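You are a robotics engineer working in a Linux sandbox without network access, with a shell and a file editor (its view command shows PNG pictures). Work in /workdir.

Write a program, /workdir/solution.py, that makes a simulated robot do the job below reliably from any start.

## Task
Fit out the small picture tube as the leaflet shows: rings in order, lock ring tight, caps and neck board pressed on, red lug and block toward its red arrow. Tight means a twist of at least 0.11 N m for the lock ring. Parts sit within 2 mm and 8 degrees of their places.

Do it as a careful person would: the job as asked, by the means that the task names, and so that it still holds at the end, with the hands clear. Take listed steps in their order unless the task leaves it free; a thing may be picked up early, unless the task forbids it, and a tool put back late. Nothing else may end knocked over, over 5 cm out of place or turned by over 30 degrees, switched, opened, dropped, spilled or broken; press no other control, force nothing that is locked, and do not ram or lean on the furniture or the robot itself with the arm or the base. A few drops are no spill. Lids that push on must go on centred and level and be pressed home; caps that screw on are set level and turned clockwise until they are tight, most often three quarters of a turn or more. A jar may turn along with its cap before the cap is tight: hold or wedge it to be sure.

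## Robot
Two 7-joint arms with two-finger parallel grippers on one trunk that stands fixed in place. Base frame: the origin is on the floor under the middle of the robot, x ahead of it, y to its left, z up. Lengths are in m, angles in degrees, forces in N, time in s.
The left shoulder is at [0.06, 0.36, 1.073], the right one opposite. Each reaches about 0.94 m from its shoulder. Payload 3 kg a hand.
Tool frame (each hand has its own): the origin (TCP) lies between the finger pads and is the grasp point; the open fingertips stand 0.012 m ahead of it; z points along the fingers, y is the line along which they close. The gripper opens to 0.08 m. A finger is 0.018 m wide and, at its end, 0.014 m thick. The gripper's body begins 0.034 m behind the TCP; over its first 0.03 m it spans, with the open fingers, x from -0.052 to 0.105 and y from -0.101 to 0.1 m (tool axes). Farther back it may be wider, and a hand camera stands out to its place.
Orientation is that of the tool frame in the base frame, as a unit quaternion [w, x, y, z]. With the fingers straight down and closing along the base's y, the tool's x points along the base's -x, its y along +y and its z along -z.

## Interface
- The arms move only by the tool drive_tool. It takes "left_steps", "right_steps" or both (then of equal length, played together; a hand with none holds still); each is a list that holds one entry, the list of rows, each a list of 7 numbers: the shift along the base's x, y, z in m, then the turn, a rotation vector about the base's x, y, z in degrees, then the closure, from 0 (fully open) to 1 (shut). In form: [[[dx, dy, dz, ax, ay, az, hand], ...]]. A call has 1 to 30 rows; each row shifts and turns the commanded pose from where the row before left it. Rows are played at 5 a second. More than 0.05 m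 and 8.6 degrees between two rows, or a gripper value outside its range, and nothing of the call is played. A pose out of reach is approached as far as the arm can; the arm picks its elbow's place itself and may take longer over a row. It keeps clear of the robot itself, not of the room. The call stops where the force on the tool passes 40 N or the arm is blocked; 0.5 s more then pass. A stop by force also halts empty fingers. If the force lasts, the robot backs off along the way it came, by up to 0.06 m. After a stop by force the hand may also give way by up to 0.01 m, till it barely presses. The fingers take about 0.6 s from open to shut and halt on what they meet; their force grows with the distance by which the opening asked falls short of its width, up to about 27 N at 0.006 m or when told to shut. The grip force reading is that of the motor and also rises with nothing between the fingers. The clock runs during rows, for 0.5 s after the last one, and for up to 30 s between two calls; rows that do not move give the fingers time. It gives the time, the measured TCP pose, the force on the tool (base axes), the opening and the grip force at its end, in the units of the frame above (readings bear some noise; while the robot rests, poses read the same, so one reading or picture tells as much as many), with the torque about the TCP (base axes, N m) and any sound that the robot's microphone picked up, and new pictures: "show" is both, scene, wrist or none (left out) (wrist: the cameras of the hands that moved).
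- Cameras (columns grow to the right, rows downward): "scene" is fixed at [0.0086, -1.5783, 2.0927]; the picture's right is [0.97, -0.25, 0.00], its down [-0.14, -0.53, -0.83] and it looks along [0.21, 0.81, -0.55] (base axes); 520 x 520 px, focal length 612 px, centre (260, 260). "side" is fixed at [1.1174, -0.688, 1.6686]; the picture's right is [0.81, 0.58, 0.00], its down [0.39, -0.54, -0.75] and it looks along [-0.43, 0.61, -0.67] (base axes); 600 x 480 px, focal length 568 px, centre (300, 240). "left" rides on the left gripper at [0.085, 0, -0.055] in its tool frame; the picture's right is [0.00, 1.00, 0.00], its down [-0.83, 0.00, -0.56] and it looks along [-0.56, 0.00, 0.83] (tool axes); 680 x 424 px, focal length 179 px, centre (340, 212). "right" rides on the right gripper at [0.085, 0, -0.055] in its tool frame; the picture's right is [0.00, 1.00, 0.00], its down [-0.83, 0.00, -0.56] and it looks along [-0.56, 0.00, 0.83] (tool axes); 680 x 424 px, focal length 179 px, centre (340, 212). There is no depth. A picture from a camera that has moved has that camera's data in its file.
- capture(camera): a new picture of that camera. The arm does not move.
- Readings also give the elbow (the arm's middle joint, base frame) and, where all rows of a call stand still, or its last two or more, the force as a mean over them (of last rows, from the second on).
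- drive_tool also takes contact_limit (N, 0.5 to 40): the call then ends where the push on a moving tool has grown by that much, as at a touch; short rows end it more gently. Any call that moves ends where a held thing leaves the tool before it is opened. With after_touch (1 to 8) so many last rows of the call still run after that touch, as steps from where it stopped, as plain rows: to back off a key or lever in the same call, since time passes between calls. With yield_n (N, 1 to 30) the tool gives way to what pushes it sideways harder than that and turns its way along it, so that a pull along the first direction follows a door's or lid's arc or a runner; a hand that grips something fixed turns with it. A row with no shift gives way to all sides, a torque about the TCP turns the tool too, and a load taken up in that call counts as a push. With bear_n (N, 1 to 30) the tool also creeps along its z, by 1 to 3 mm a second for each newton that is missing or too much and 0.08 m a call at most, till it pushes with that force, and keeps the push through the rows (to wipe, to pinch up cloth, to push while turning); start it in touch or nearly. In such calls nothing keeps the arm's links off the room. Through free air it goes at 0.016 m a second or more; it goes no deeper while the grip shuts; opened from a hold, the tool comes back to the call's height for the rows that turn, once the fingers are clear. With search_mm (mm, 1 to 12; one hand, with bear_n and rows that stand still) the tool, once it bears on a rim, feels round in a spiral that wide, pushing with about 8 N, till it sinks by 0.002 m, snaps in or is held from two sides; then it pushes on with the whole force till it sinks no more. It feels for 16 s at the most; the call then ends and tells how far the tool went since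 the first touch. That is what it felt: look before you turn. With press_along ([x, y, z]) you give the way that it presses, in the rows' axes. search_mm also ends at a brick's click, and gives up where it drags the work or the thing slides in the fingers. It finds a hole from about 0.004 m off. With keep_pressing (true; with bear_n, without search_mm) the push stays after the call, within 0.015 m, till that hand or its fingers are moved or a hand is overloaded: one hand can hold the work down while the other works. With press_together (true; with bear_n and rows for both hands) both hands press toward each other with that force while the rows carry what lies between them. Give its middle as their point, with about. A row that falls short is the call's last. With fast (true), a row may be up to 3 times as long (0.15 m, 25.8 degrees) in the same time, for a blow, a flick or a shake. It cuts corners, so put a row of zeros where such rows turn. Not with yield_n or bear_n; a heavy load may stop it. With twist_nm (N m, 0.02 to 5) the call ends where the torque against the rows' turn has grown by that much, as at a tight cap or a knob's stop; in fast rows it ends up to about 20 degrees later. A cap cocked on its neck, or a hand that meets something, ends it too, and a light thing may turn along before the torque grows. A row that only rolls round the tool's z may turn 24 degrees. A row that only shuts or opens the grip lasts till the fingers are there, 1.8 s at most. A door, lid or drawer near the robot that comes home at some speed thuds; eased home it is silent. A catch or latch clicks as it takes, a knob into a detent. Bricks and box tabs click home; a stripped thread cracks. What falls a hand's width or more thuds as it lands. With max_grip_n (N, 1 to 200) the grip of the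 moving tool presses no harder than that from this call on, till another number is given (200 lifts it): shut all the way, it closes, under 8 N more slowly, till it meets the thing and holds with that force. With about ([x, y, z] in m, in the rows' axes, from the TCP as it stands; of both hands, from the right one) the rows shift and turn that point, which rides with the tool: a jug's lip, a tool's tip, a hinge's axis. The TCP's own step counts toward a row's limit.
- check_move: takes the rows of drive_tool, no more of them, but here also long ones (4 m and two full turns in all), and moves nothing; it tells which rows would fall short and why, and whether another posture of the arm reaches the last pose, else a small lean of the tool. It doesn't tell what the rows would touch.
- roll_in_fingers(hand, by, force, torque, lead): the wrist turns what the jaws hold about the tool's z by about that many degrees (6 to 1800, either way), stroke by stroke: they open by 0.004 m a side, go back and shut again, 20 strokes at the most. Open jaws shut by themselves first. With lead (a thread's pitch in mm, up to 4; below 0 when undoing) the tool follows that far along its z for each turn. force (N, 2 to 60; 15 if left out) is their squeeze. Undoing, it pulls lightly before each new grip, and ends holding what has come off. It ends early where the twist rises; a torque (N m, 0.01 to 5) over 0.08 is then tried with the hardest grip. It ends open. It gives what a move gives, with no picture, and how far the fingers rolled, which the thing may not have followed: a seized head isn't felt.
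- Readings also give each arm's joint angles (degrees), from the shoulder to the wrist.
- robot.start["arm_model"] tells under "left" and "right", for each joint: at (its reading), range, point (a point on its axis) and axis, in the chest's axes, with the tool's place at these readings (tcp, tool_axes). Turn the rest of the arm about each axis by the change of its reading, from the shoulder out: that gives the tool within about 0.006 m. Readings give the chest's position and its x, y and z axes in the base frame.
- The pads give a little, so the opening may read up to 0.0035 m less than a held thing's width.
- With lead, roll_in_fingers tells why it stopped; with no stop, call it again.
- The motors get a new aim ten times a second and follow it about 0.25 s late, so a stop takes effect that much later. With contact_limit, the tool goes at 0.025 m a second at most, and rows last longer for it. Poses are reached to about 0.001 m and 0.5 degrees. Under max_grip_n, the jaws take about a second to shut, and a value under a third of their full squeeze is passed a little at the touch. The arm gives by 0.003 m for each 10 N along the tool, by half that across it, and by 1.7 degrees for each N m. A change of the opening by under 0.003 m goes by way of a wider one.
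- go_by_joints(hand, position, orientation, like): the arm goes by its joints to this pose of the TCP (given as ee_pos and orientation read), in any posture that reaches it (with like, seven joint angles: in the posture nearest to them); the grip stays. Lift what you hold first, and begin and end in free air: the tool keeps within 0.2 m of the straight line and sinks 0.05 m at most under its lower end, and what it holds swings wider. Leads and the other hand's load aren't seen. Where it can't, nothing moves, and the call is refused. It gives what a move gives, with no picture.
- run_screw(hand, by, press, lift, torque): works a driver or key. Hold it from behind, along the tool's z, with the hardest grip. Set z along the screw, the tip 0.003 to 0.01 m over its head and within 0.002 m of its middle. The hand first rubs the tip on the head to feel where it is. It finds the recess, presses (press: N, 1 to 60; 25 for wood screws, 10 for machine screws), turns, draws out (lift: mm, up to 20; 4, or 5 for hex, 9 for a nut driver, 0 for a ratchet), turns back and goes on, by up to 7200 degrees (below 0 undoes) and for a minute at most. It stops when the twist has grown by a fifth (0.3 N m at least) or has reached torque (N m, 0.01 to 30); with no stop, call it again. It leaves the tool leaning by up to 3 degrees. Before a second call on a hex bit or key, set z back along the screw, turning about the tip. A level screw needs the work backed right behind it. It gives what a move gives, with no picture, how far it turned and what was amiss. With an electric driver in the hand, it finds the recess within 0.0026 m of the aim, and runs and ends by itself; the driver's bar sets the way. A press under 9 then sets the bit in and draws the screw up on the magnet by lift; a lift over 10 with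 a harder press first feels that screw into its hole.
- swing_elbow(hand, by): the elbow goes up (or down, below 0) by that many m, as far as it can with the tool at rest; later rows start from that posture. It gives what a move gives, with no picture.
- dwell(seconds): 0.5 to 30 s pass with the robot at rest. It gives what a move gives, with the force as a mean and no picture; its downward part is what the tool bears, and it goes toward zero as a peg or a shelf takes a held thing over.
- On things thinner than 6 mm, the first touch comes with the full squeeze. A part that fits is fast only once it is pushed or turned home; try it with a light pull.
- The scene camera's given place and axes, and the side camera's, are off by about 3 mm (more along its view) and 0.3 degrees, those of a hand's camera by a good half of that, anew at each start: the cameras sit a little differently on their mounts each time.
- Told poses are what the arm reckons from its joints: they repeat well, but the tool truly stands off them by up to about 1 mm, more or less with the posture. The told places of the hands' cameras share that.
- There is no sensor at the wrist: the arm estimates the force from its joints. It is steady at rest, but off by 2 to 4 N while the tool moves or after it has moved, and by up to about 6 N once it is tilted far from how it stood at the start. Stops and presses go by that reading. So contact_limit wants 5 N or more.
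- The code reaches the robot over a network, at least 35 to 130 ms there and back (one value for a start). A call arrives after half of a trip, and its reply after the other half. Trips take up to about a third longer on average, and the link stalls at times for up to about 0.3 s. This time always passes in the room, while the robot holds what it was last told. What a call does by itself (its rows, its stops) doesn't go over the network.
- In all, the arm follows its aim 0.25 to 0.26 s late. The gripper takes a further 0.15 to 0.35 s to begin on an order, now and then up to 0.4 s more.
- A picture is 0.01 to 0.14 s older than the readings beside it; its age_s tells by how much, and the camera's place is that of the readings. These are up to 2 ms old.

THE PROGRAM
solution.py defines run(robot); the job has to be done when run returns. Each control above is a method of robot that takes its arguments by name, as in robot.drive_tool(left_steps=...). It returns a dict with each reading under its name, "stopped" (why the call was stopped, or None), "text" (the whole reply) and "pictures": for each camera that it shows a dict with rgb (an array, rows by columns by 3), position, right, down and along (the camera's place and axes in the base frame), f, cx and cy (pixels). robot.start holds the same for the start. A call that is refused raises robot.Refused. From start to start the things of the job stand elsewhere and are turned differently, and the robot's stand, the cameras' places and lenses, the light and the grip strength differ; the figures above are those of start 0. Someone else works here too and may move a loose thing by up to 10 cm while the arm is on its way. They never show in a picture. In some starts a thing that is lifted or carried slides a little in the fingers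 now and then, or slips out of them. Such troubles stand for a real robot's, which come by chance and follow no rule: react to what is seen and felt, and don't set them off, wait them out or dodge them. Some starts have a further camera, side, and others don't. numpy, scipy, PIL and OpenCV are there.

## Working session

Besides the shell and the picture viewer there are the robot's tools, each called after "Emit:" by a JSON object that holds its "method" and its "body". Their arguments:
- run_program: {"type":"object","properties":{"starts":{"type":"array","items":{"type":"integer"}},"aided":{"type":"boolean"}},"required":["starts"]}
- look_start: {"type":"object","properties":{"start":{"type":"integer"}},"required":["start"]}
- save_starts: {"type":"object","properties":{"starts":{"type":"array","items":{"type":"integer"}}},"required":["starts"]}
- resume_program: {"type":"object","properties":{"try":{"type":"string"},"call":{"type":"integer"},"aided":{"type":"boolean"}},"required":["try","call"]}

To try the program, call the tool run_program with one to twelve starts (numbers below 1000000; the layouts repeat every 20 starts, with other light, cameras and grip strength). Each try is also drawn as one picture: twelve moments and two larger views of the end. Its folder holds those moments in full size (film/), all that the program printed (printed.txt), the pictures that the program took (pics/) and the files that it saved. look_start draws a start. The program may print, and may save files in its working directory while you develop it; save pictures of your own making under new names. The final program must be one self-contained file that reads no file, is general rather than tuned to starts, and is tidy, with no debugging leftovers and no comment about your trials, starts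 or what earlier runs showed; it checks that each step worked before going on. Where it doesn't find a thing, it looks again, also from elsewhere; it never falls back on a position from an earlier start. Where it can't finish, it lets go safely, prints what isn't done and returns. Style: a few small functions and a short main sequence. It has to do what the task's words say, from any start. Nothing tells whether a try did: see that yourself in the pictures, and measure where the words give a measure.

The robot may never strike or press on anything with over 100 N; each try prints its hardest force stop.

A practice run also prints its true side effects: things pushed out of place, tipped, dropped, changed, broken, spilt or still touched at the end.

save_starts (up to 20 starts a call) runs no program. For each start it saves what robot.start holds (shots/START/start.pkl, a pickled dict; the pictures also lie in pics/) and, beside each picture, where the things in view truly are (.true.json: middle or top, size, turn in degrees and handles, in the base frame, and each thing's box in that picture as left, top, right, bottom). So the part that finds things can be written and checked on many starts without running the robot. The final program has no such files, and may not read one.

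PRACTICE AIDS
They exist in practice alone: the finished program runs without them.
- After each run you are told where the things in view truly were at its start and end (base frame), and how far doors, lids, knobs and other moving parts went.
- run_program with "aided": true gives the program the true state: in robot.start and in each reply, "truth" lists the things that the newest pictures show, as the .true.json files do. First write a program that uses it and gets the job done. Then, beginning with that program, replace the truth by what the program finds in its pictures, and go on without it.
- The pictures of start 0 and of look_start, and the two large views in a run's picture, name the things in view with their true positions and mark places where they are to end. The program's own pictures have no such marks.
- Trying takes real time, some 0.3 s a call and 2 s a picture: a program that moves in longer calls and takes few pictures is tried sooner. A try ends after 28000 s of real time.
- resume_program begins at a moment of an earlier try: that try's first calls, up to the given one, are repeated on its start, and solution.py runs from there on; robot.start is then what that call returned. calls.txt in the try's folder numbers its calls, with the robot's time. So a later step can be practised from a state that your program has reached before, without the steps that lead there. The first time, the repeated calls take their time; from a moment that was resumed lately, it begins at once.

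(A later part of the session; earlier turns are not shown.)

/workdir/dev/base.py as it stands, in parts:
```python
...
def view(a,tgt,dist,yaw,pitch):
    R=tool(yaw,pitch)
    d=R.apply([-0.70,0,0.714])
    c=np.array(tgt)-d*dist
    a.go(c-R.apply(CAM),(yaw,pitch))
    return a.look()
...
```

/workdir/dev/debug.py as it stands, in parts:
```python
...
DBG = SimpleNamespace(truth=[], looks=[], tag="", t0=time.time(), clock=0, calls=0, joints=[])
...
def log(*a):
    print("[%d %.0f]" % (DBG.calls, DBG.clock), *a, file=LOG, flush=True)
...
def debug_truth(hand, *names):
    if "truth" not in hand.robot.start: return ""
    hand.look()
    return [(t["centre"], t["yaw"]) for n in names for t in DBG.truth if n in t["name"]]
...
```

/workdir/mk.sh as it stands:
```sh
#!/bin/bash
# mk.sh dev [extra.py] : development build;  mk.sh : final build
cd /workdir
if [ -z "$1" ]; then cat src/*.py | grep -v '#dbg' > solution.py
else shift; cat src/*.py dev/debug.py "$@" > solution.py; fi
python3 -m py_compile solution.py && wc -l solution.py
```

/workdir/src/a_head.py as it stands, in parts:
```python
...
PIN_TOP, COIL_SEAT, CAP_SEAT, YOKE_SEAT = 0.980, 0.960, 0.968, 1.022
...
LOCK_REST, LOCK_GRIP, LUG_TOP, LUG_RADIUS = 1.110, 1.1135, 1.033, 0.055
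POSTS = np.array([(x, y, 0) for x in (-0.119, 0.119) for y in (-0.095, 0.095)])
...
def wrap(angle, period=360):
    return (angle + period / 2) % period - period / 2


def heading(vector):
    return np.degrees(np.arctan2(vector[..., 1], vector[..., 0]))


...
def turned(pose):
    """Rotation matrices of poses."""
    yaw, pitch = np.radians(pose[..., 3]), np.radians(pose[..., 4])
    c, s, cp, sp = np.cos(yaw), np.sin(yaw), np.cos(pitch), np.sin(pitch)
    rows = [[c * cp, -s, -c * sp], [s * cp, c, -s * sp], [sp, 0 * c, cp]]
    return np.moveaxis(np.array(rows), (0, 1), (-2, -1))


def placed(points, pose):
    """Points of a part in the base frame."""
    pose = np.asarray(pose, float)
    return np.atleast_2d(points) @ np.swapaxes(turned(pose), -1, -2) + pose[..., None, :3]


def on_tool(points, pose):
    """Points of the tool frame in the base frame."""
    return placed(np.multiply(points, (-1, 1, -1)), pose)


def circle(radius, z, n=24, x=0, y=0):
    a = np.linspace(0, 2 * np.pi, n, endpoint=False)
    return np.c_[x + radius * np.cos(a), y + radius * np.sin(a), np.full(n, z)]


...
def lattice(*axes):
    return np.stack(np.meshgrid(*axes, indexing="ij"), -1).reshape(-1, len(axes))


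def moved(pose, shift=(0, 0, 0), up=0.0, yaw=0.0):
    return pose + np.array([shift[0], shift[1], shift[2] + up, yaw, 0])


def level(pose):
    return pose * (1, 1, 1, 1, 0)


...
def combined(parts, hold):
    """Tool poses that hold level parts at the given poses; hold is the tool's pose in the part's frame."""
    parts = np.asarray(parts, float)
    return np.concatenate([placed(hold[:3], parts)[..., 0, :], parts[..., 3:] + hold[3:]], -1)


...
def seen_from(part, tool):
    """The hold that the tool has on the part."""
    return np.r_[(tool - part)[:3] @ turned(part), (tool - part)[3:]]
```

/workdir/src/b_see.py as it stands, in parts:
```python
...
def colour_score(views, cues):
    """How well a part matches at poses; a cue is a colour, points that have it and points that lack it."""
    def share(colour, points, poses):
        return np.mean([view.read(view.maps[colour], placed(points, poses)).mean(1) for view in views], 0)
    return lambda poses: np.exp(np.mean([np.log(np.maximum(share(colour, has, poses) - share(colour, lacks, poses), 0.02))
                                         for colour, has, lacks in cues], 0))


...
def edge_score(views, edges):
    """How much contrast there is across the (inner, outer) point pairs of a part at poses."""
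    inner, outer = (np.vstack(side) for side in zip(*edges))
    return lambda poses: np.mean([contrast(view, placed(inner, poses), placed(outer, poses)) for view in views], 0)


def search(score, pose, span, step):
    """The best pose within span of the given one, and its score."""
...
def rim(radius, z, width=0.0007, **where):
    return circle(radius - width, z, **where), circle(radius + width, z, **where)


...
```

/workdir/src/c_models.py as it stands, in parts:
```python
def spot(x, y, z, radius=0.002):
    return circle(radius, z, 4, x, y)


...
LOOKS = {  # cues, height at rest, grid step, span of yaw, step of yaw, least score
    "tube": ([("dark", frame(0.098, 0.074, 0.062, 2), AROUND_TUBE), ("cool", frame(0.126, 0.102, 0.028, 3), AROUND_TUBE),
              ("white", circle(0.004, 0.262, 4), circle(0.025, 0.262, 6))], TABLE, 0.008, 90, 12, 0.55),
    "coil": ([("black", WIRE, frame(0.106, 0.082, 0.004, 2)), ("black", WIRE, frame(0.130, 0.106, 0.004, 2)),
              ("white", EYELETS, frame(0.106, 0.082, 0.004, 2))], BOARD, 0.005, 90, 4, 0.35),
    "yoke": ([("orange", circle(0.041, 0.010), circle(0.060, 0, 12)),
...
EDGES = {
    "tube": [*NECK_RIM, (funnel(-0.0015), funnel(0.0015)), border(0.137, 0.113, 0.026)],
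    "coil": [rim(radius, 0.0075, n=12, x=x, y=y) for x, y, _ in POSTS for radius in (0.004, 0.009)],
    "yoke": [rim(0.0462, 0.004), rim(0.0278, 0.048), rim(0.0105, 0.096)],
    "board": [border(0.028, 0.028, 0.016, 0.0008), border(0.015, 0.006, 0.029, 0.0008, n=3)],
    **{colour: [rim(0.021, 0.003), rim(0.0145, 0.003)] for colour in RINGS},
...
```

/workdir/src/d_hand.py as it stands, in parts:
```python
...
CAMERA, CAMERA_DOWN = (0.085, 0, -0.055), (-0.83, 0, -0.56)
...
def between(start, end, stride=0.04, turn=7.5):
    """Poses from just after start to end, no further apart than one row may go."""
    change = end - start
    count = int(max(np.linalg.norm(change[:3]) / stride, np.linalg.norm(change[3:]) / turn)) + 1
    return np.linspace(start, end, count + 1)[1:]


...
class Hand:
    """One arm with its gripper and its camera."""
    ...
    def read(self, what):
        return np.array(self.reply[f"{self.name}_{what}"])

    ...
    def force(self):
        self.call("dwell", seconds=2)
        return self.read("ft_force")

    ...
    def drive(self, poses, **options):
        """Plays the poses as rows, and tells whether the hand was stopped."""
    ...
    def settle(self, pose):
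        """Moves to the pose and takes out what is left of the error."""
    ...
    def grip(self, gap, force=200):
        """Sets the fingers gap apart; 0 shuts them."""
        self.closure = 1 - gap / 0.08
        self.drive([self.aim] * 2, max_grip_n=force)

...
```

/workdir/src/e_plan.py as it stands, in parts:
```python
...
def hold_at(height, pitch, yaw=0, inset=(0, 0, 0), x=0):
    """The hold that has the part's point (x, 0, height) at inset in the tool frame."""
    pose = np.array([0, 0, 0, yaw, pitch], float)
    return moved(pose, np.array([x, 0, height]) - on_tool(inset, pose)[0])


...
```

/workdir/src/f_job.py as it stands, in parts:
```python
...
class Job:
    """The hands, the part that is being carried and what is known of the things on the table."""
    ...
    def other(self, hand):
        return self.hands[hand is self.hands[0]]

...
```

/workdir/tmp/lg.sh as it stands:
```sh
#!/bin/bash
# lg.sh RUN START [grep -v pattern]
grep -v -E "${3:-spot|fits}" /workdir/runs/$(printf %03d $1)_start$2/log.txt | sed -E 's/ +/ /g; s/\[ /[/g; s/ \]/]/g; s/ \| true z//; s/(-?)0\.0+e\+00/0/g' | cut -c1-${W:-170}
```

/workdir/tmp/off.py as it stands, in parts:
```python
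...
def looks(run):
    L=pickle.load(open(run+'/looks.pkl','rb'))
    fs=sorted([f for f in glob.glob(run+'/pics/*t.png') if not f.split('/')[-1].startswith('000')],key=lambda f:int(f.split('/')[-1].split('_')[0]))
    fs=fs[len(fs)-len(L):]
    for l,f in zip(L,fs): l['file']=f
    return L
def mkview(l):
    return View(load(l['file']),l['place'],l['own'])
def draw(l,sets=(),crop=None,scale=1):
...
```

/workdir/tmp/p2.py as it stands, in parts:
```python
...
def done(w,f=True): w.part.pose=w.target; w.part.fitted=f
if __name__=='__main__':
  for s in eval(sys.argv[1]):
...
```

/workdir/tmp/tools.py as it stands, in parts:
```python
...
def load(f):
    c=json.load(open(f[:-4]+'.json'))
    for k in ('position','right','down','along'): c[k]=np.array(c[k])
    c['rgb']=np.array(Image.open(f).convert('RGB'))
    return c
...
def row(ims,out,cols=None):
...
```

View /workdir/tmp/o.png

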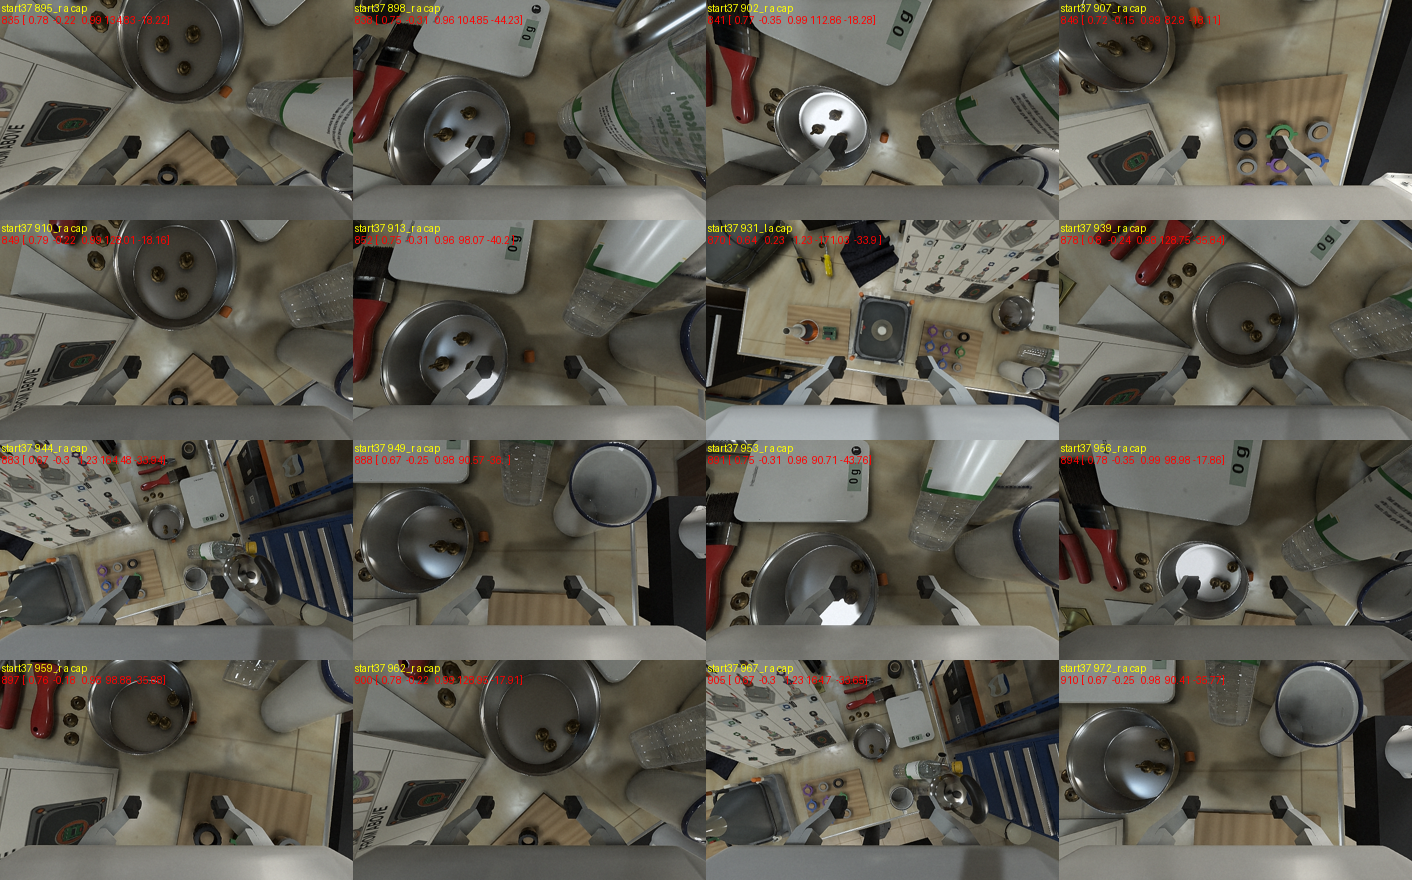

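```bash
cd /workdir; cat > tmp/pin1.py <<'E'
exec(open('/workdir/tmp/off.py').read())
import re
D=[]
for d in sorted(glob.glob('runs/019*')+glob.glob('runs/02*')):
    try: L={l['call']:l for l in looks(d)}
    except Exception as e: continue
    for line in open(d+'/log.txt'):
        m=re.match(r'\[(\d+) \d+\] pin \[(.*)\] (.*)',line)
        if not m or int(m[1]) not in L: continue
        l=L[int(m[1])]
        t=[t for t in l['truth'] if 'tube' in t['name']]
        if not t: continue
        tp=np.array([*t[0]['centre'][:2],0.9,t[0]['yaw'],0])
        posts=placed(POSTS,tp); p=posts[np.argmin(np.linalg.norm(posts[:,:2]-l['pose'][:2],axis=1))]
        D.append((l,np.array([p[0],p[1],CAP_SEAT,tp[3],0]),np.array(m[2].split(),float),float(m[3])))
pickle.dump(D,open('tmp/pins.pkl','wb')); print(len(D))
ims=[]
for l,p,c,s in D:
    im=draw(l,[placed(circle(0.009,-0.0005),p),placed(circle(0.003,0.012,8),p)][:0],crop=(p[:3],34),scale=2.2); ImageDraw.Draw(im).text((2,135),'%s %.2f p%d'%((c*1000).round(1),s,l['pose'][4]),fill='lime'); ims.append(im)
row(ims[:63],'tmp/o.png',9)
E
python3 tmp/pin1.py
```

```text
54
```

View /workdir/tmp/o.png

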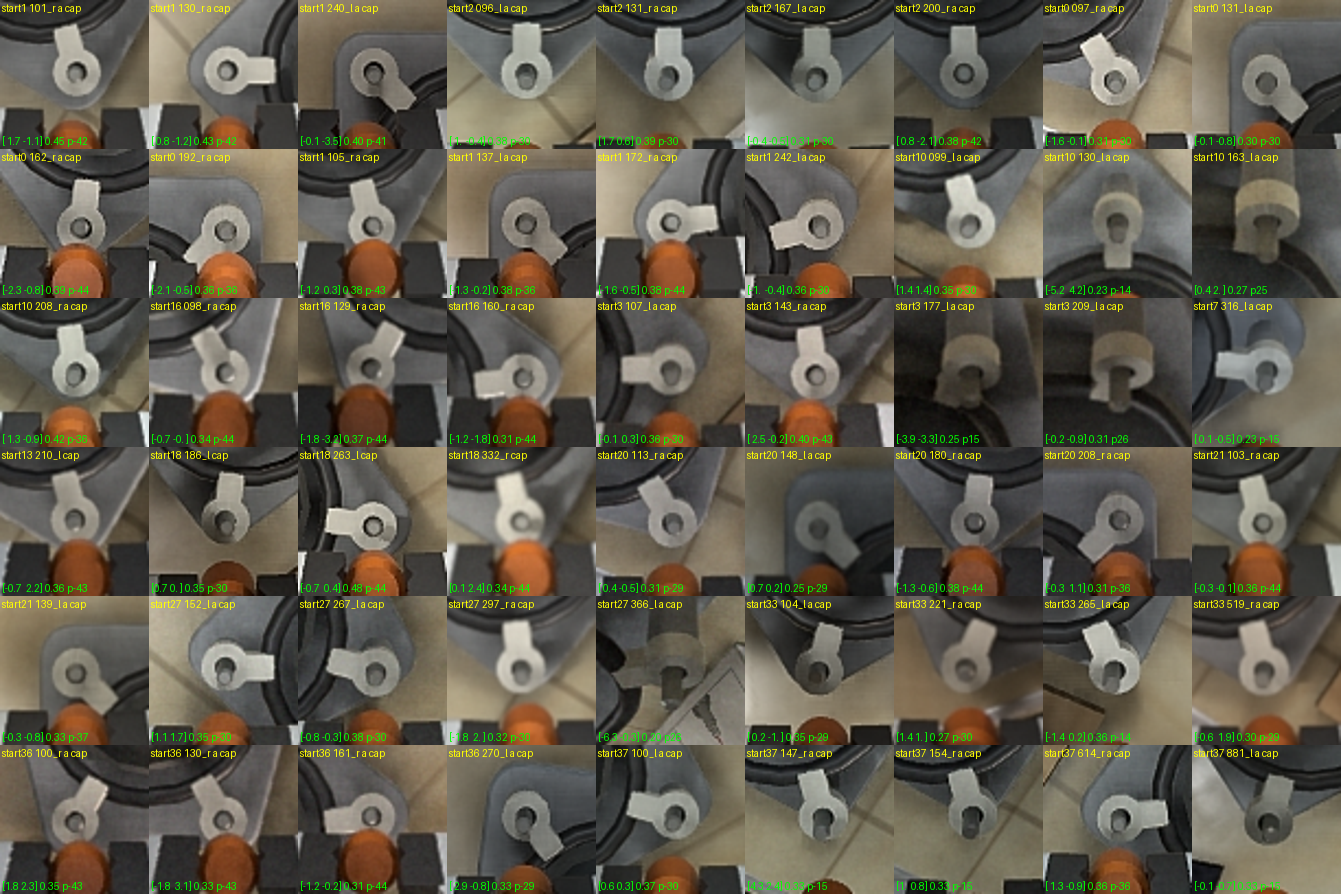

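```bash
cd /workdir; cat > tmp/pin2.py <<'E'
exec(open('/workdir/tmp/off.py').read())
D=pickle.load(open('tmp/pins.pkl','rb'))
def flanks(radius,low,high,n=4,width=0.0007):
    return [lattice([0],(-r,r),np.linspace(low,high,n)) for r in (radius-width,radius+width)]
def half(pair,sign): 
    k=pair[0][:,0]*sign>1e-4; return [p[k] for p in pair]
def score_of(view,var):
    E=[rim(0.009,-0.0005),rim(0.003,0.012,n=12)]
    if var>=1: E+=[flanks(0.003,0.002,0.010),half(rim(0.0038,-0.0005,n=12),1)]
    if var>=2: E+=[flanks(0.009,-0.007,-0.002,3),half(rim(0.009,-0.008,n=16),1)]
    e=edge_score([view],E)
    if var<3: return e,E
    light=np.log(view.rgb.mean(2)+7)
    top=circle(0.0065,-0.0005,12); top=top[top[:,0]>-0.005]; pin=np.vstack([spot(0,0,z,0.0015) for z in (0.002,0.006,0.010)])
    def s(poses):
        a,b=(np.nanmedian(view.read(light,placed(p,poses)),1) for p in (top,pin))
        return e(poses)+0.1*np.nan_to_num(np.tanh(3*(a-b)))
    return s,E
if __name__=='__main__':
  ims=[];res=[]
  for l,p,c,s in D:
    v=mkview(l); p=p.copy(); p[3]=heading(v.place-p[:3]); r=[]
    for var in range(4):
        sc,E=score_of(v,var)
        q,b=search(sc,p,(0.009,0.009,0,0,0),(0.001,0.001,1,1,1))
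        g=q+lattice(np.arange(-9,10)/1e3,np.arange(-9,10)/1e3,[0],[0],[0]); g=g[np.linalg.norm(g-q,axis=1)>0.003]
        r+=[np.linalg.norm(q-p)*1000,b,b-sc(g).max()]
    res.append(r+[l['pose'][4]])
    im=draw(l,[placed(np.vstack([(a+b)/2 for a,b in E]),q)],crop=(p[:3],34),scale=2.2); ims.append(im)
  res=np.array(res); np.set_printoptions(precision=2)
  print(res[res[:,-1]>-20]); print(np.percentile(res,[0,50,100],axis=0)); print((res[:,0:12:3]>3.6).sum(0))
  row(ims,'tmp/o.png',9)
E
python3 tmp/pin2.py 2>&1 | grep -v Warn
```

```text
  a,b=(np.nanmedian(view.read(light,placed(p,poses)),1) for p in (top,pin))
[[  9.     0.28   0.01   8.99   0.27   0.01   0.76   0.27   0.03   0.93   0.34   0.04 -14.98]
 [  8.72   0.34   0.06   0.37   0.29   0.01   0.67   0.35   0.07   0.78   0.41   0.04  25.96]
 [  6.85   0.33   0.07   6.87   0.28   0.04   0.9    0.31   0.02   1.04   0.39   0.01  15.14]
 [  9.47   0.32   0.03   1.08   0.34   0.05   1.32   0.36   0.08   1.02   0.45   0.08  26.07]
 [ 10.1    0.3    0.02   0.53   0.29   0.03  10.17   0.28   0.01  10.34   0.37   0.01 -15.18]
 [  9.25   0.28   0.04   9.2    0.25  -0.02  11.49   0.26   0.03  11.47   0.36   0.05  26.06]
 [  6.26   0.35   0.02   1.55   0.4    0.07   1.55   0.39   0.08   1.58   0.49   0.07 -14.76]
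 [  7.24   0.33   0.02   1.44   0.38   0.07   1.44   0.38   0.09   1.44   0.48   0.09 -15.03]
 [  8.1    0.33   0.02   1.81   0.36   0.06   1.91   0.35   0.06   1.91   0.44   0.06 -15.22]
 [  0.6    0.33   0.08   0.62   0.34   0.1    0.67   0.32   0.09   0.6    0.39   0.09 -15.09]]
[[  0.09   0.25   0.01   0.13   0.25  -0.02   0.04   0.26   0.01   0.04   0.34   0.01 -44.4 ]
 [  1.54   0.35   0.09   1.37   0.38   0.11   1.29   0.37   0.1    1.36   0.46   0.13 -30.2 ]
 [ 10.1    0.49   0.2    9.2    0.54   0.23  11.49   0.49   0.2   11.47   0.56   0.28  26.07]]
[9 3 2 2]
```

```bash
cd /workdir; cat > tmp/pin3.py <<'E'
exec(open('/workdir/tmp/pin2.py').read().split("if __name__")[0])
rng=np.random.default_rng(0); ims=[]
out={}
for l,p,c,s in D:
    if l['pose'][4]<-20: continue
    v=mkview(l); p=p.copy(); p[3]=heading(v.place-p[:3])
    for var in (0,2,3):
      sc,E=score_of(v,var)
      for k in (0,1000,2000):
        e=[]
        for t in range(12):
            p0=moved(p,np.r_[rng.normal(0,0.0017,2),0])
            q,b=search(lambda P:sc(P)-k*((P-p0)[:,:2]**2).sum(1),p0,(0.005,0.005,0,0,0),(0.001,0.001,1,1,1))
            e.append(np.linalg.norm(q-p)*1000)
        out.setdefault((var,k),[]).append((np.array(e)>3.3).sum())
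    sc,E=score_of(v,2); q,b=search(lambda P:sc(P)-1000*((P-p)[:,:2]**2).sum(1),p,(0.005,0.005,0,0,0),(0.001,0.001,1,1,1))
    ims.append(draw(l,[placed(np.vstack([(a+b)/2 for a,b in E]),q)],crop=(p[:3],28),scale=4.5))
for k,v in out.items(): print(k,np.array(v))
row(ims,'tmp/o.png',5)
E
python3 tmp/pin3.py 2>&1 | grep -vE "Warn|nanmed"
```

```text
(0, 0) [ 7  4 12  0  7 12  2  4  2  0]
(0, 1000) [ 0  2 12  0  0 12  1  4  3  0]
(0, 2000) [ 2  1 11  0  1 10  1  2  1  0]
(2, 0) [0 0 0 0 0 7 0 0 0 0]
(2, 1000) [0 0 0 0 0 3 0 0 0 0]
(2, 2000) [0 0 0 0 0 4 0 0 0 0]
(3, 0) [0 0 4 0 0 1 0 0 0 0]
(3, 1000) [0 0 1 0 0 0 0 0 0 0]
(3, 2000) [0 0 0 0 0 0 0 0 0 0]
```

View /workdir/tmp/o.png

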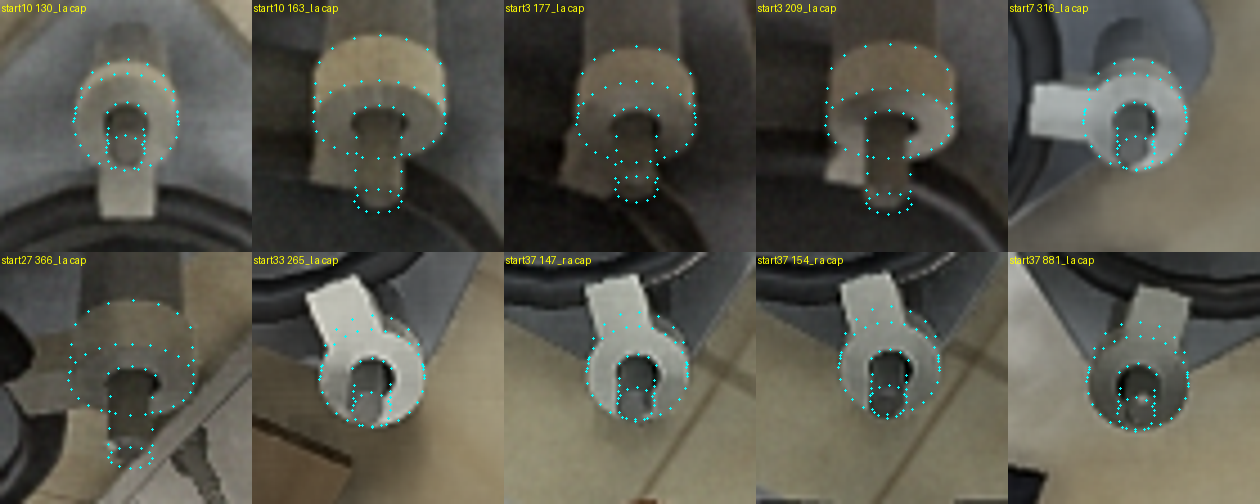

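```bash
cd /workdir; cp -r src tmp/src_v4; grep -n "" runs/022_start36/calls.txt | awk -F: '$1>628 && $1<665' | cut -c1-150; W=200 tmp/lg.sh 22 36 | awk '/^\[(5[89][0-9]|60[0-9]) /'
```

```text
629:629 961.9 s drive_tool
630:630 964.5 s dwell
631:631 965.5 s dwell
632:632 965.6 s capture
633:633 966.9 s drive_tool
634:634 969.5 s dwell
635:635 972.6 s drive_tool
636:636 974.2 s drive_tool
637:637 977.4 s drive_tool
638:638 980.0 s dwell
639:639 981.1 s dwell
640:640 981.2 s capture
641:641 982.6 s drive_tool
642:642 985.2 s dwell
643:643 988.4 s drive_tool
644:644 990.0 s drive_tool
645:645 993.1 s drive_tool
646:646 995.7 s dwell
647:647 996.8 s dwell
648:648 996.9 s capture
649:649 998.4 s drive_tool
650:650 1000.9 s dwell
651:651 1004.1 s drive_tool
652:652 1005.7 s drive_tool
653:653 1008.9 s drive_tool
654:654 1011.5 s dwell
655:655 1012.6 s dwell
656:656 1012.7 s capture
657:657 1013.9 s drive_tool
658:658 1016.5 s dwell
659:659 1019.7 s drive_tool
660:660 1021.5 s drive_tool
661:661 1024.6 s drive_tool
662:662 1027.3 s dwell
663:663 1028.3 s dwell
664:664 1028.4 s capture
[588 882] stop [0.0006 -0. -0.0002 -0.2295 -0.3053] [0.1 0.5 -3.9]
[600 902] [0.9 -0.3 0.9] 0.0416 [([0.767, 0.13, 1.115], -143.0), ([0.764, 0.134, 1.069], -141.0), ([0.767, 0.13, 1.031], -82.0)]
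[602 906] stroke 0.02
[608 918] [0.3 2.9 1.5] 0.0414 [([0.767, 0.13, 1.115], 127.0), ([0.768, 0.135, 1.069], 171.0), ([0.767, 0.13, 1.031], -82.0)]
```

```bash
cd /workdir; sed -n 592,598p runs/022_start36/calls.txt; cat > dev/t1.py <<'E'


def run(robot):
    Hand.calibrate = lambda self, picture: np.array(CAMERA)
    robot.start["pictures"] = {"left": None, "right": None}
    job = Job(robot); DBG.job = job
    hand = max(job.hands, key=lambda h: h.pose[2] * (h.pose[2] < 1.15)); helper = job.other(hand)
    hand.closure, helper.closure = 1 - 0.055 / 0.08, 1
    pitch = 45 * np.sign(hand.pose[4])
    hold = hold_at(0, pitch, inset=(0.004 * np.sign(pitch), 0, 0.008))
    pose = hand.pose
    target = np.r_[on_tool((0.004 * np.sign(pitch), 0, 0.008), pose)[0, :2], 1.112, pose[3], 0]
    way = SimpleNamespace(hand=hand, hold=hold, target=target, sweep=80, stop=helper.pose)
    hand.settle(combined(target, hold))
    def orbit(turn, **options):
        before = hand.aim[3]
        stopped = hand.drive(combined(between(way.target, moved(way.target, yaw=turn)), way.hold), **options)
        turn = wrap(hand.aim[3] - before)
        way.target = moved(way.target, yaw=turn)
        return turn
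    total, tight = 0, 0
    for stroke in range(40):
        hand.grip(0)
        t0, g0 = hand.read("ft_torque")[2], hand.read("finger_gap")
        turn = orbit(-way.sweep, twist_nm=0.3)
        t1, f1 = hand.read("ft_torque")[2], hand.read("ft_force")
        early = helper.reply is None
        loaded = helper.force()
        truth = debug_truth(hand, "lock", "yoke", "tube")
        g1 = hand.read("finger_gap")
        hand.grip(0.055)
        t2 = hand.read("ft_torque")[2]
        free = helper.force()
        twist = (loaded - free) @ turned(way.stop)[:, 1] * LUG_RADIUS
        total -= turn
        log("S %d turn %.0f total %.0f Tz %.2f %.2f %.2f twist %.2f" % (stroke, turn, total, t0, t1, t2, twist), loaded - free, f1, g0, g1, truth, "rel", wrap(truth[0][1] - truth[1][1]))
        orbit(-turn)
        tight += twist > 0.15
        if tight >= 5: break
E
./mk.sh dev dev/t1.py
```

```text
592 889.6 s drive_tool
593 890.4 s drive_tool
594 891.2 s drive_tool
595 892.8 s drive_tool
596 894.6 s drive_tool
597 897.9 s drive_tool
598 900.5 s dwell
1441 solution.py
```

Emit:
{"method": "resume_program", "body": {"try": "022_start36", "call": 595, "aided": true}}

```text
start 36: the program crashed; ended at 1183 s after 148 calls; force stops 0; side effects: pt tube is still touched; pt yoke is still touched; picture: runs/023_start36/film.png
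truly, at the start (base frame, m): small picture tube middle [0.766, 0.13, 1.031], turned -83.0 degrees; degaussing coil middle [0.731, 0.473, 0.92], turned -90.0 degrees; small yoke middle [0.73, 0.515, 0.955], turned -90.0 degrees; magnet ring middle [0.73, -0.153, 0.919], turned -9.0 degrees; magnet ring middle [0.798, -0.085, 0.919], turned 0.0 degrees; spacer ring middle [0.662, -0.221, 0.919], turned -90.0 degrees; magnet ring middle [0.662, -0.085, 0.919], turned -9.0 degrees; magnet ring middle [0.73, -0.221, 0.919], turned 0.0 degrees; spacer ring middle [0.798, -0.153, 0.919], turned -90.0 degrees; magnet ring middle [0.73, -0.085, 0.919], turned -9.0 degrees; magnet ring middle [0.662, -0.153, 0.919], turned 0.0 degrees; push-on cap middle [0.815, -0.383, 0.908], turned -29.0 degrees; push-on cap middle [0.762, -0.364, 0.908], turned 163.0 degrees; push-on cap middle [0.706, -0.374, 0.908], turned -60.0 degrees; push-on cap middle [0.733, -0.331, 0.908], turned -15.0 degrees; lock ring middle [0.798, -0.221, 0.923], turned -90.0 degrees
truly, at the end (base frame, m): small picture tube middle [0.78, 0.12, 1.031], turned -83.0 degrees; degaussing coil middle [0.78, 0.12, 0.972], turned -83.0 degrees; small yoke middle [0.781, 0.115, 1.069], turned 17.0 degrees; magnet ring middle [0.78, 0.12, 1.081], turned 129.0 degrees; magnet ring middle [0.78, 0.12, 1.084], turned 90.0 degrees; spacer ring middle [0.78, 0.12, 1.087], turned 56.0 degrees; magnet ring middle [0.78, 0.12, 1.09], turned 61.0 degrees; magnet ring middle [0.78, 0.12, 1.093], turned 130.0 degrees; spacer ring middle [0.78, 0.12, 1.096], turned 52.0 degrees; magnet ring middle [0.78, 0.12, 1.102], turned 94.0 degrees; magnet ring middle [0.78, 0.12, 1.099], turned 130.0 degrees; push-on cap middle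 [0.7, -0.01, 0.977], turned 53.0 degrees; push-on cap middle [0.671, 0.226, 0.977], turned -145.0 degrees; push-on cap middle [0.889, 0.013, 0.977], turned 74.0 degrees; push-on cap middle [0.86, 0.249, 0.977], turned 45.0 degrees; lock ring middle [0.78, 0.119, 1.109], turned 23.0 degrees
Traceback (most recent call last):
  File "solution.py", line 1427, in run
    turn = orbit(-way.sweep, twist_nm=0.3)
  File "solution.py", line 1419, in orbit
    stopped = hand.drive(combined(between(way.target, moved(way.target, yaw=turn)), way.hold), **options)
  File "solution.py", line 475, in drive
    raise Trouble(what)
<run_path>.Trouble: it slipped out of the fingers
```

```bash
cd /workdir; sed -E 's/ +/ /g; s/\[ /[/g; s/ \]/]/g' runs/023_start36/log.txt | cut -c1-250
```

```text
[9 907] S 0 turn -80 total 80 Tz -0.24 -0.28 -0.23 twist 0.04 [-0.7 0.3 -0.2] [-0.9 1.2 2.1] 0.0414 0.0413 [([0.767, 0.13, 1.115], -133.0), ([0.763, 0.133, 1.069], -128.0), ([0.767, 0.13, 1.031], -82.0)] rel -5.0
[17 922] S 1 turn -80 total 160 Tz -0.02 -0.34 -0.36 twist 0.00 [0. -0.2 0.1] [-0.5 1.8 2.] 0.0421 0.0421 [([0.768, 0.13, 1.115], 147.0), ([0.767, 0.135, 1.069], -173.0), ([0.767, 0.13, 1.031], -82.0)] rel -40.0
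[25 937] S 2 turn -80 total 240 Tz -0.33 -0.20 -0.22 twist 0.02 [-0.3 0.8 0.3] [1.4 -0.2 1.1] 0.0416 0.0414 [([0.767, 0.131, 1.115], 68.0), ([0.769, 0.135, 1.069], 161.0), ([0.767, 0.13, 1.031], -82.0)] rel -93.0
[33 953] S 3 turn -80 total 320 Tz -0.40 -0.15 -0.11 twist -0.02 [0.4 0. 0.] [0.9 1.5 0.3] 0.0414 0.0414 [([0.768, 0.13, 1.114], -13.0), ([0.772, 0.133, 1.069], 118.0), ([0.767, 0.13, 1.031], -82.0)] rel -131.0
[41 968] S 4 turn -80 total 400 Tz -0.10 -0.23 -0.30 twist 0.06 [-1.1 0.7 -0.7] [0.4 1.9 1.6] 0.0421 0.0421 [([0.768, 0.13, 1.114], -92.0), ([0.772, 0.129, 1.069], 70.0), ([0.767, 0.13, 1.031], -82.0)] rel -162.0
[49 983] S 5 turn -80 total 480 Tz -0.22 -0.24 -0.30 twist 0.02 [-0.4 -0.3 0.] [2. 2.6 1.9] 0.0414 0.0414 [([0.768, 0.13, 1.114], -171.0), ([0.77, 0.126, 1.069], 26.0), ([0.767, 0.13, 1.031], -82.0)] rel 163.0
[57 1000] S 6 turn -80 total 560 Tz -0.29 -0.21 -0.22 twist 0.03 [-0.5 -0.7 -0.9] [1. -0.3 1.9] 0.0416 0.0416 [([0.767, 0.131, 1.114], 109.0), ([0.769, 0.126, 1.069], 24.0), ([0.767, 0.13, 1.031], -82.0)] rel 85.0
[65 1015] S 7 turn -80 total 640 Tz -0.20 -0.33 -0.33 twist 0.00 [0. -0.5 0.3] [1.5 0.2 1.8] 0.0421 0.0421 [([0.767, 0.131, 1.113], 29.0), ([0.769, 0.126, 1.069], 24.0), ([0.767, 0.13, 1.031], -82.0)] rel 5.0
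[73 1032] S 8 turn -80 total 720 Tz -0.17 -0.23 -0.34 twist -0.02 [0.3 -0.5 0.3] [1.6 -0.4 2.5] 0.0412 0.0412 [([0.767, 0.131, 1.113], -50.0), ([0.769, 0.126, 1.069], 24.0), ([0.767, 0.131, 1.031], -82.0)] rel -74.0
[81 1049] S 9 turn -80 total 800 Tz -0.15 -0.23 -0.22 twist 0.02 [-0.3 0.6 0.4] [0.6 1.5 1.8] 0.0416 0.0414 [([0.767, 0.131, 1.112], -130.0), ([0.769, 0.126, 1.069], 24.0), ([0.767, 0.131, 1.031], -82.0)] rel -154.0
[89 1064] S 10 turn -80 total 880 Tz -0.03 -0.30 -0.31 twist -0.02 [0.4 0.3 -0.4] [0.7 3.1 1.] 0.0421 0.0421 [([0.767, 0.13, 1.112], 150.0), ([0.769, 0.126, 1.07], 24.0), ([0.767, 0.131, 1.031], -82.0)] rel 126.0
[97 1079] S 11 turn -80 total 960 Tz -0.28 -0.22 -0.29 twist -0.00 [0.1 -1.9 0.5] [0.7 1.6 1.5] 0.0412 0.041 [([0.767, 0.131, 1.111], 70.0), ([0.769, 0.126, 1.069], 24.0), ([0.767, 0.131, 1.031], -82.0)] rel 46.0
[105 1095] S 12 turn -80 total 1040 Tz -0.08 -0.34 -0.32 twist 0.02 [-0.3 -0.1 0.] [1.2 2.2 3.1] 0.0414 0.0414 [([0.767, 0.131, 1.111], -10.0), ([0.769, 0.126, 1.069], 24.0), ([0.767, 0.131, 1.031], -82.0)] rel -34.0
[113 1110] S 13 turn -80 total 1120 Tz -0.03 -0.18 -0.16 twist -0.01 [0.2 0.7 0.] [-0.2 2. 2.1] 0.042 0.042 [([0.767, 0.131, 1.11], -89.0), ([0.769, 0.126, 1.069], 25.0), ([0.767, 0.131, 1.031], -82.0)] rel -114.0
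[121 1125] S 14 turn -80 total 1200 Tz -0.10 -0.19 -0.13 twist 0.02 [-0.3 0.1 -0.4] [-0.7 1.7 1.1] 0.041 0.041 [([0.767, 0.13, 1.11], -169.0), ([0.769, 0.126, 1.07], 25.0), ([0.767, 0.131, 1.031], -82.0)] rel 166.0
[129 1142] S 15 turn -80 total 1280 Tz -0.29 -0.27 -0.39 twist 0.06 [-1.1 -0.3 0.4] [1.1 2.3 1.4] 0.0414 0.0414 [([0.767, 0.131, 1.11], 111.0), ([0.769, 0.126, 1.07], 25.0), ([0.767, 0.131, 1.031], -82.0)] rel 86.0
[137 1159] S 16 turn -80 total 1360 Tz -0.04 -0.21 -0.40 twist 0.20 [-3.6 -0.1 0.7] [1.5 1.1 3.5] 0.0419 0.0414 [([0.767, 0.131, 1.11], 37.0), ([0.769, 0.126, 1.07], 22.0), ([0.767, 0.131, 1.031], -82.0)] rel 15.0
[145 1175] S 17 turn -80 total 1440 Tz -0.31 0.20 -0.22 twist 0.07 [-1.3 -1.1 3.1] [10.3 7.5 14.6] 0.0414 0.0218 [([0.77, 0.127, 1.109], 28.0), ([0.772, 0.122, 1.069], 22.0), ([0.77, 0.127, 1.031], -83.0)] rel 6.0
[148 1183] >> l stopped in row 11 (left hand): the held thing left the tool [0.7704 0.1452 1.1259 -77.2801 44.8061] [1.2 2. 1.5]
```

```bash
cd /workdir; python3 - <<'E'
s=open('dev/t1.py').read()
s=s[:s.index("    total, tight = 0, 0")]+'''    total, tight, start = 0, 0, way.target
    for stroke in range(40):
        turn = way.sweep if total + way.sweep < 1290 else 20
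        if way.target[3] - turn < start[3] - way.sweep - 1:
            orbit(start[3] - way.target[3])
        hand.grip(0)
        t0, g0 = hand.read("ft_torque")[2], hand.read("finger_gap")
        orbit(-turn)
        total += turn
        if turn > 20:
            hand.grip(0.055); continue
        t1, f1 = hand.read("ft_torque")[2], hand.read("ft_force")
        helper.reply = hand.reply; early = helper.read("ft_force"); p1 = helper.read("ee_pos")
        loaded = helper.force()
        g1 = hand.read("finger_gap")
        hand.grip(0.055)
        t2 = hand.read("ft_torque")[2]
        free = helper.force(); p2 = helper.read("ee_pos")
        twist = (loaded - free) @ turned(way.stop)[:, 1] * LUG_RADIUS
        truth = debug_truth(hand, "lock", "yoke", "tube") if twist > 0.1 or tight else [(0, 0)] * 2
        log("S %d total %.0f Tz %.2f %.2f %.2f twist %.2f early %.2f give %.1f" % (stroke, total, t0, t1, t2, twist, (early - free) @ turned(way.stop)[:, 1] * LUG_RADIUS, (p1 - p2) @ turned(way.stop)[:, 1] * 1000), f1, g0, g1, truth, "rel", wrap(truth[0][1] - truth[1][1]))
        tight += twist > 0.15 or tight > 0
        if tight >= 8: break
'''
open('dev/t1.py','w').write(s)
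E
./mk.sh dev dev/t1.py
```

```text
1445 solution.py
```

Emit:
{"method": "resume_program", "body": {"try": "022_start36", "call": 595, "aided": true}}

```text
start 36: the program ran to its end; ended at 1163 s after 139 calls; force stops 2, the hardest at 40 N; side effects: pt yoke is still touched; picture: runs/024_start36/film.png
truly, at the start (base frame, m): small picture tube middle [0.766, 0.13, 1.031], turned -83.0 degrees; degaussing coil middle [0.731, 0.473, 0.92], turned -90.0 degrees; small yoke middle [0.73, 0.515, 0.955], turned -90.0 degrees; magnet ring middle [0.73, -0.153, 0.919], turned -9.0 degrees; magnet ring middle [0.798, -0.085, 0.919], turned 0.0 degrees; spacer ring middle [0.662, -0.221, 0.919], turned -90.0 degrees; magnet ring middle [0.662, -0.085, 0.919], turned -9.0 degrees; magnet ring middle [0.73, -0.221, 0.919], turned 0.0 degrees; spacer ring middle [0.798, -0.153, 0.919], turned -90.0 degrees; magnet ring middle [0.73, -0.085, 0.919], turned -9.0 degrees; magnet ring middle [0.662, -0.153, 0.919], turned 0.0 degrees; push-on cap middle [0.815, -0.383, 0.908], turned -29.0 degrees; push-on cap middle [0.762, -0.364, 0.908], turned 163.0 degrees; push-on cap middle [0.706, -0.374, 0.908], turned -60.0 degrees; push-on cap middle [0.733, -0.331, 0.908], turned -15.0 degrees; lock ring middle [0.798, -0.221, 0.923], turned -90.0 degrees
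truly, at the end (base frame, m): small picture tube middle [0.779, 0.119, 1.031], turned -83.0 degrees; degaussing coil middle [0.779, 0.119, 0.972], turned -83.0 degrees; small yoke middle [0.78, 0.115, 1.07], turned 19.0 degrees; magnet ring middle [0.779, 0.12, 1.082], turned 131.0 degrees; magnet ring middle [0.779, 0.119, 1.085], turned 93.0 degrees; spacer ring middle [0.779, 0.12, 1.088], turned 58.0 degrees; magnet ring middle [0.779, 0.12, 1.091], turned 63.0 degrees; magnet ring middle [0.779, 0.12, 1.094], turned 131.0 degrees; spacer ring middle [0.779, 0.12, 1.097], turned 53.0 degrees; magnet ring middle [0.779, 0.119, 1.103], turned 93.0 degrees; magnet ring middle [0.779, 0.119, 1.1], turned 130.0 degrees; push-on cap middle [0.698, -0.01, 0.977], turned 53.0 degrees; push-on cap middle [0.67, 0.226, 0.977], turned -145.0 degrees; push-on cap middle [0.887, 0.012, 0.977], turned 74.0 degrees; push-on cap middle [0.859, 0.249, 0.977], turned 45.0 degrees; lock ring middle [0.779, 0.119, 1.11], turned 23.0 degrees
```

```bash
cd /workdir; sed -E 's/ +/ /g; s/\[ /[/g; s/ \]/]/g' runs/024_start36/log.txt | cut -c1-250
```

```text
[71 1048] S 16 total 1300 Tz -0.16 -0.20 -0.23 twist -0.04 early -0.02 give 0.0 [5.6 -1. 0.1] 0.042 0.042 [(0, 0), (0, 0)] rel 0.0
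[76 1057] S 17 total 1320 Tz -0.25 -0.36 -0.38 twist -0.02 early -0.01 give -0.1 [2.6 -0.2 2.] 0.042 0.042 [(0, 0), (0, 0)] rel 0.0
[81 1066] S 18 total 1340 Tz -0.43 -0.17 -0.13 twist -0.01 early 0.04 give 0.2 [1.4 0. 1.5] 0.0419 0.0419 [(0, 0), (0, 0)] rel 0.0
[88 1077] S 19 total 1360 Tz -0.20 0.15 -0.27 twist 0.34 early 0.41 give 1.8 [-2. 3.1 3.3] 0.0419 0.0417 [([0.768, 0.131, 1.109], 39.0), ([0.77, 0.126, 1.069], 25.0), ([0.767, 0.131, 1.031], -82.0)] rel 14.0
[96 1092] S 20 total 1380 Tz -0.13 0.26 -0.32 twist 0.33 early 0.45 give 2.3 [7.2 -0.7 1.4] 0.0413 0.0417 [([0.769, 0.132, 1.109], 29.0), ([0.771, 0.127, 1.069], 22.0), ([0.769, 0.132, 1.031], -82.0)] rel 7.0
[103 1103] S 21 total 1400 Tz -0.28 0.13 -0.24 twist 0.35 early 0.40 give 2.1 [0.5 5.1 1.7] 0.0419 0.0407 [([0.77, 0.13, 1.109], 26.0), ([0.772, 0.126, 1.069], 21.0), ([0.77, 0.131, 1.031], -82.0)] rel 5.0
[110 1115] S 22 total 1420 Tz -0.30 -0.20 -0.12 twist 0.01 early -0.01 give -0.0 [5. 6.9 7.3] 0.0407 0.0403 [([0.774, 0.129, 1.109], 24.0), ([0.775, 0.125, 1.069], 19.0), ([0.773, 0.129, 1.031], -82.0)] rel 5.0
[112 1118] >> l stopped in row 3 (left hand): the force on the tool passed its limit at 40 N (the readings are from after the stop) [0.7714 0.1405 1.1295 -85.2242 45.1123] [-1.1 2. -0.3]
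[117 1126] S 23 total 1440 Tz -0.37 -0.04 -0.09 twist 0.02 early 0.09 give 0.0 [-1.1 2. -0.3] 0.0217 0.0216 [([0.773, 0.127, 1.109], 23.0), ([0.774, 0.123, 1.069], 18.0), ([0.773, 0.127, 1.031], -83.0)] rel 5.0
[125 1140] S 24 total 1460 Tz -0.19 0.26 -0.35 twist 0.34 early 0.42 give 2.1 [2.5 -0.1 0.9] 0.0405 0.0405 [([0.774, 0.128, 1.109], 21.0), ([0.775, 0.123, 1.069], 17.0), ([0.774, 0.128, 1.031], -83.0)] rel 4.0
[132 1152] S 25 total 1480 Tz -0.28 -0.34 -0.23 twist -0.06 early -0.10 give 0.3 [-1.5 11.1 12.3] 0.0407 0.0312 [([0.777, 0.127, 1.109], 18.0), ([0.778, 0.122, 1.069], 15.0), ([0.777, 0.127, 1.031], -83.0)] rel 3.0
[134 1155] >> l stopped in row 3 (right hand): the force on the tool passed its limit at 40 N (the readings are from after the stop) [0.77 0.1443 1.1273 -70.9689 45.4634] [2.3 0.6 0.6]
[139 1163] S 26 total 1500 Tz -0.29 -0.32 -0.46 twist 0.01 early -0.10 give -0.5 [2.3 0.6 0.6] 0.021 0.0 [([0.779, 0.119, 1.11], 23.0), ([0.78, 0.115, 1.07], 19.0), ([0.779, 0.119, 1.031], -83.0)] rel 4.0
```

```bash
cd /workdir; W=260 tmp/lg.sh 22 20 | awk '/===== the yoke/{f=1} f' | head -24; grep -h "inhand" runs/02*/log.txt | awk '$0 ~ /0\.02[67][0-9]*$/' | cut -c1-120; grep "^\[.*\] tray" runs/022_start33/log.txt
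```

```text
[185 305] ===== the yoke
[185 305] way yoke None left 0.8 [0.724 0.4568 0.988 210. -45.] [0.7371 0.0938 1.102 219.2188 -45.]
[196 322] fine yoke [0.7242 0.4537 0.908 -89.7188 0.] 0.63 err [4.2 -1.3] yaw 0 z 0.955 tilt 0
[196 322] way yoke None left 0.8 [0.7242 0.4537 0.988 75.2812 -45.] [0.7371 0.0938 1.102 174.2188 -45.]
[205 338] fine yoke [0.7242 0.454 0.908 -85.2188 0.] 0.55 err [4.2 -1.] yaw 5 z 0.955 tilt 0
[210 344] took [0.0001 -0.0003 -0.0005 0.0877 -0.0039] 0.0269
[218 359] inhand [0.9757 -5.2238 28.6] tilt 0 yaw -2 0.0265
[218 359] neck [0.0007 0.0014] 0.76 tube [0.7378 0.0953 0.9 9.2188 0.] 0.47 err [-0.2 -0.7] yaw -1 z 1.031 tilt 0
[222 364] >> l stopped in row 9 (left hand): touch [0.738 0.0944 1.2219 -185.7192 -45.1156] [-1.9 -0.3 -2.4]
[223 372] >> l the left tool went since the first touch: [-0.0103, -0.001, -0.0343]|stopped in row 10 (left hand): it sank and bears again, or is held from two sides [0.7274 0.0934 1.1876 -185.7543 -41.1402] [-4.1 -0.7 -1.]
[224 374] >> l stopped in row 3 (left hand): touch [0.7268 0.0936 1.1868 -185.7574 -41.2473] [-4.1 -0.8 -3.2]
[225 377] >> l the left tool went since the first touch: [-0.0081, 0.0006, -0.0094]|stopped in row 10 (left hand): it sank and bears again, or is held from two sides [0.7188 0.0942 1.1776 -185.7718 -41.1631] [-4.2 -0.5 -3.1]
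[226 379] >> l stopped in row 3 (left hand): touch [0.7178 0.094 1.1731 -185.7718 -41.1631] [-5.2 -1.2 -2.3]
[227 388] >> l the left tool went since the first touch: [-0.0073, 0.0009, -0.0722] [0.7104 0.0941 1.0938 -186.3285 -32.8782] [-2. -0.8 0.2]
[227 388] yoke down [-0.0274 -0.0012 -0.0082 -0.5472 12.1218] [-2. -0.8 0.2]
[229 390] ===== a purple ring
[229 390] way purple None right 0.8 [0.8063 -0.1263 0.9269 150. -40.] [0.7343 0.0947 1.1119 189.2188 -40.]
[240 405] fine purple [0.8109 -0.1277 0.918 0. 0.] 0.41 err [-0.1 -0.7] yaw -2 z 0.919 tilt 0
[244 411] took [0.0004 -0.0004 -0.0002 0.4244 0.1813] 0.0397
[251 419] inhand [1.0484 -0.7983 2.4139] tilt 0 yaw 33 0.0397
[251 419] ring in hand [-0.0006 -0.0003 -0.] 0.32
[251 419] neck [-0.012 -0.0032] 0.05 tube [0.7259 0.0921 0.9 9.2188 0.] 0.18 err [-12.1 -3.9] yaw -1 z 1.031 tilt 0
[251 419] TROUBLE a purple ring the neck isn't where it was
[251 419] ===== a purple ring
[451 661] inhand [ 0.6828 -4.7364 48.6   ] tilt 0 yaw -1 0.0274
[368 545] inhand [-0.4207 -4.9823 47.5   ] tilt 0 yaw 0 0.0267
[218 359] inhand [ 0.9757 -5.2238 28.6   ] tilt 0 yaw -2 0.0265
[357 612] inhand [-0.4046 -4.9655 47.3   ] tilt 0 yaw -0 0.0266
[507 754] inhand [-0.0131 -5.1039 48.    ] tilt 0 yaw -0 0.0274
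[266 416] inhand [ 0.6296 -4.9329 46.7   ] tilt 0 yaw 0 0.0274
[35 46] tray [ 0.5795 -0.1031  0.903  -0.1587  0.    ]
```

```bash
cd /workdir; cat > tmp/y1.py <<'E'
exec(open('/workdir/tmp/off.py').read())
ims=[]
for d in sorted(glob.glob('runs/019*')+glob.glob('runs/02[0-2]*')):
    try: L=looks(d)
    except Exception: continue
    for l in L:
        if 0.025<l['gap']<0.029 and l['pose'][2]>1.2 and abs(l['pose'][4]+45)<3:
            v=mkview(l); tool=l['pose']; hold=np.array([0,0,0.08])
            edges=[(a-hold,b-hold) for a,b in EDGES['yoke']]
            sc=edge_score([v],edges); t0=time.time()
            cs=colour_score([v],[(c,a-hold,b-hold) for c,a,b in LOOKS['yoke'][0][:1]])
            h,b=search(sc,moved(level(tool),up=-0.012),(0.003,0.002,0.016,0,8),(0.001,0.001,0.002,1,1))
            base=placed(-hold,h)[0]
            t=[t for t in l['truth'] if 'yoke' in t['name']][0]
            print(d,(seen_from(level(tool),h)[:3]*1000).round(1),h[4].round(1),'%.2f %.2f'%(b,cs(h[None])[0]),'z err %.1f'%((base[2]+0.047-t['centre'][2])*1000),'%.1fs'%(time.time()-t0))
            ims.append(draw(l,[placed(np.vstack([a for a,b in edges]),h)],crop=(240,140,440,380),scale=1.4))
row(ims,'tmp/o.png',5)
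E
python3 tmp/y1.py
```

```text
runs/019_start2 [-1.1 -0.   1.3] 0.5 0.41 0.45 z err 0.1 0.1s
runs/020_start0 [ 2.3  0.4 -0.8] -1.4 0.35 0.32 z err -0.9 0.1s
runs/020_start1 [ 0.9 -0.2  1.7] -0.9 0.35 0.30 z err 0.6 0.1s
runs/020_start10 [-0.7 -0.   1.6] 0.3 0.37 0.30 z err 1.1 0.1s
runs/020_start3 [ 0.5 -0.2  1.9] 0.8 0.35 0.31 z err 1.0 0.1s
runs/021_start13 [-0.5 -0.3  1.2] 0.1 0.35 0.37 z err -0.3 0.1s
runs/021_start18 [-0.  -0.3  1. ] 0.5 0.41 0.36 z err 0.5 0.1s
runs/022_start20 [ -0.9  -0.  -18.5] 0.3 0.38 0.52 z err -0.1 0.1s
runs/022_start27 [-1.3  0.3  1. ] 0.1 0.39 0.41 z err 0.7 0.1s
runs/022_start33 [-0.3  0.1  1.1] 0.2 0.38 0.34 z err 0.1 0.1s
runs/022_start36 [ 0.8 -0.2 -2.8] -1.2 0.36 0.44 z err -2.4 0.1s
```

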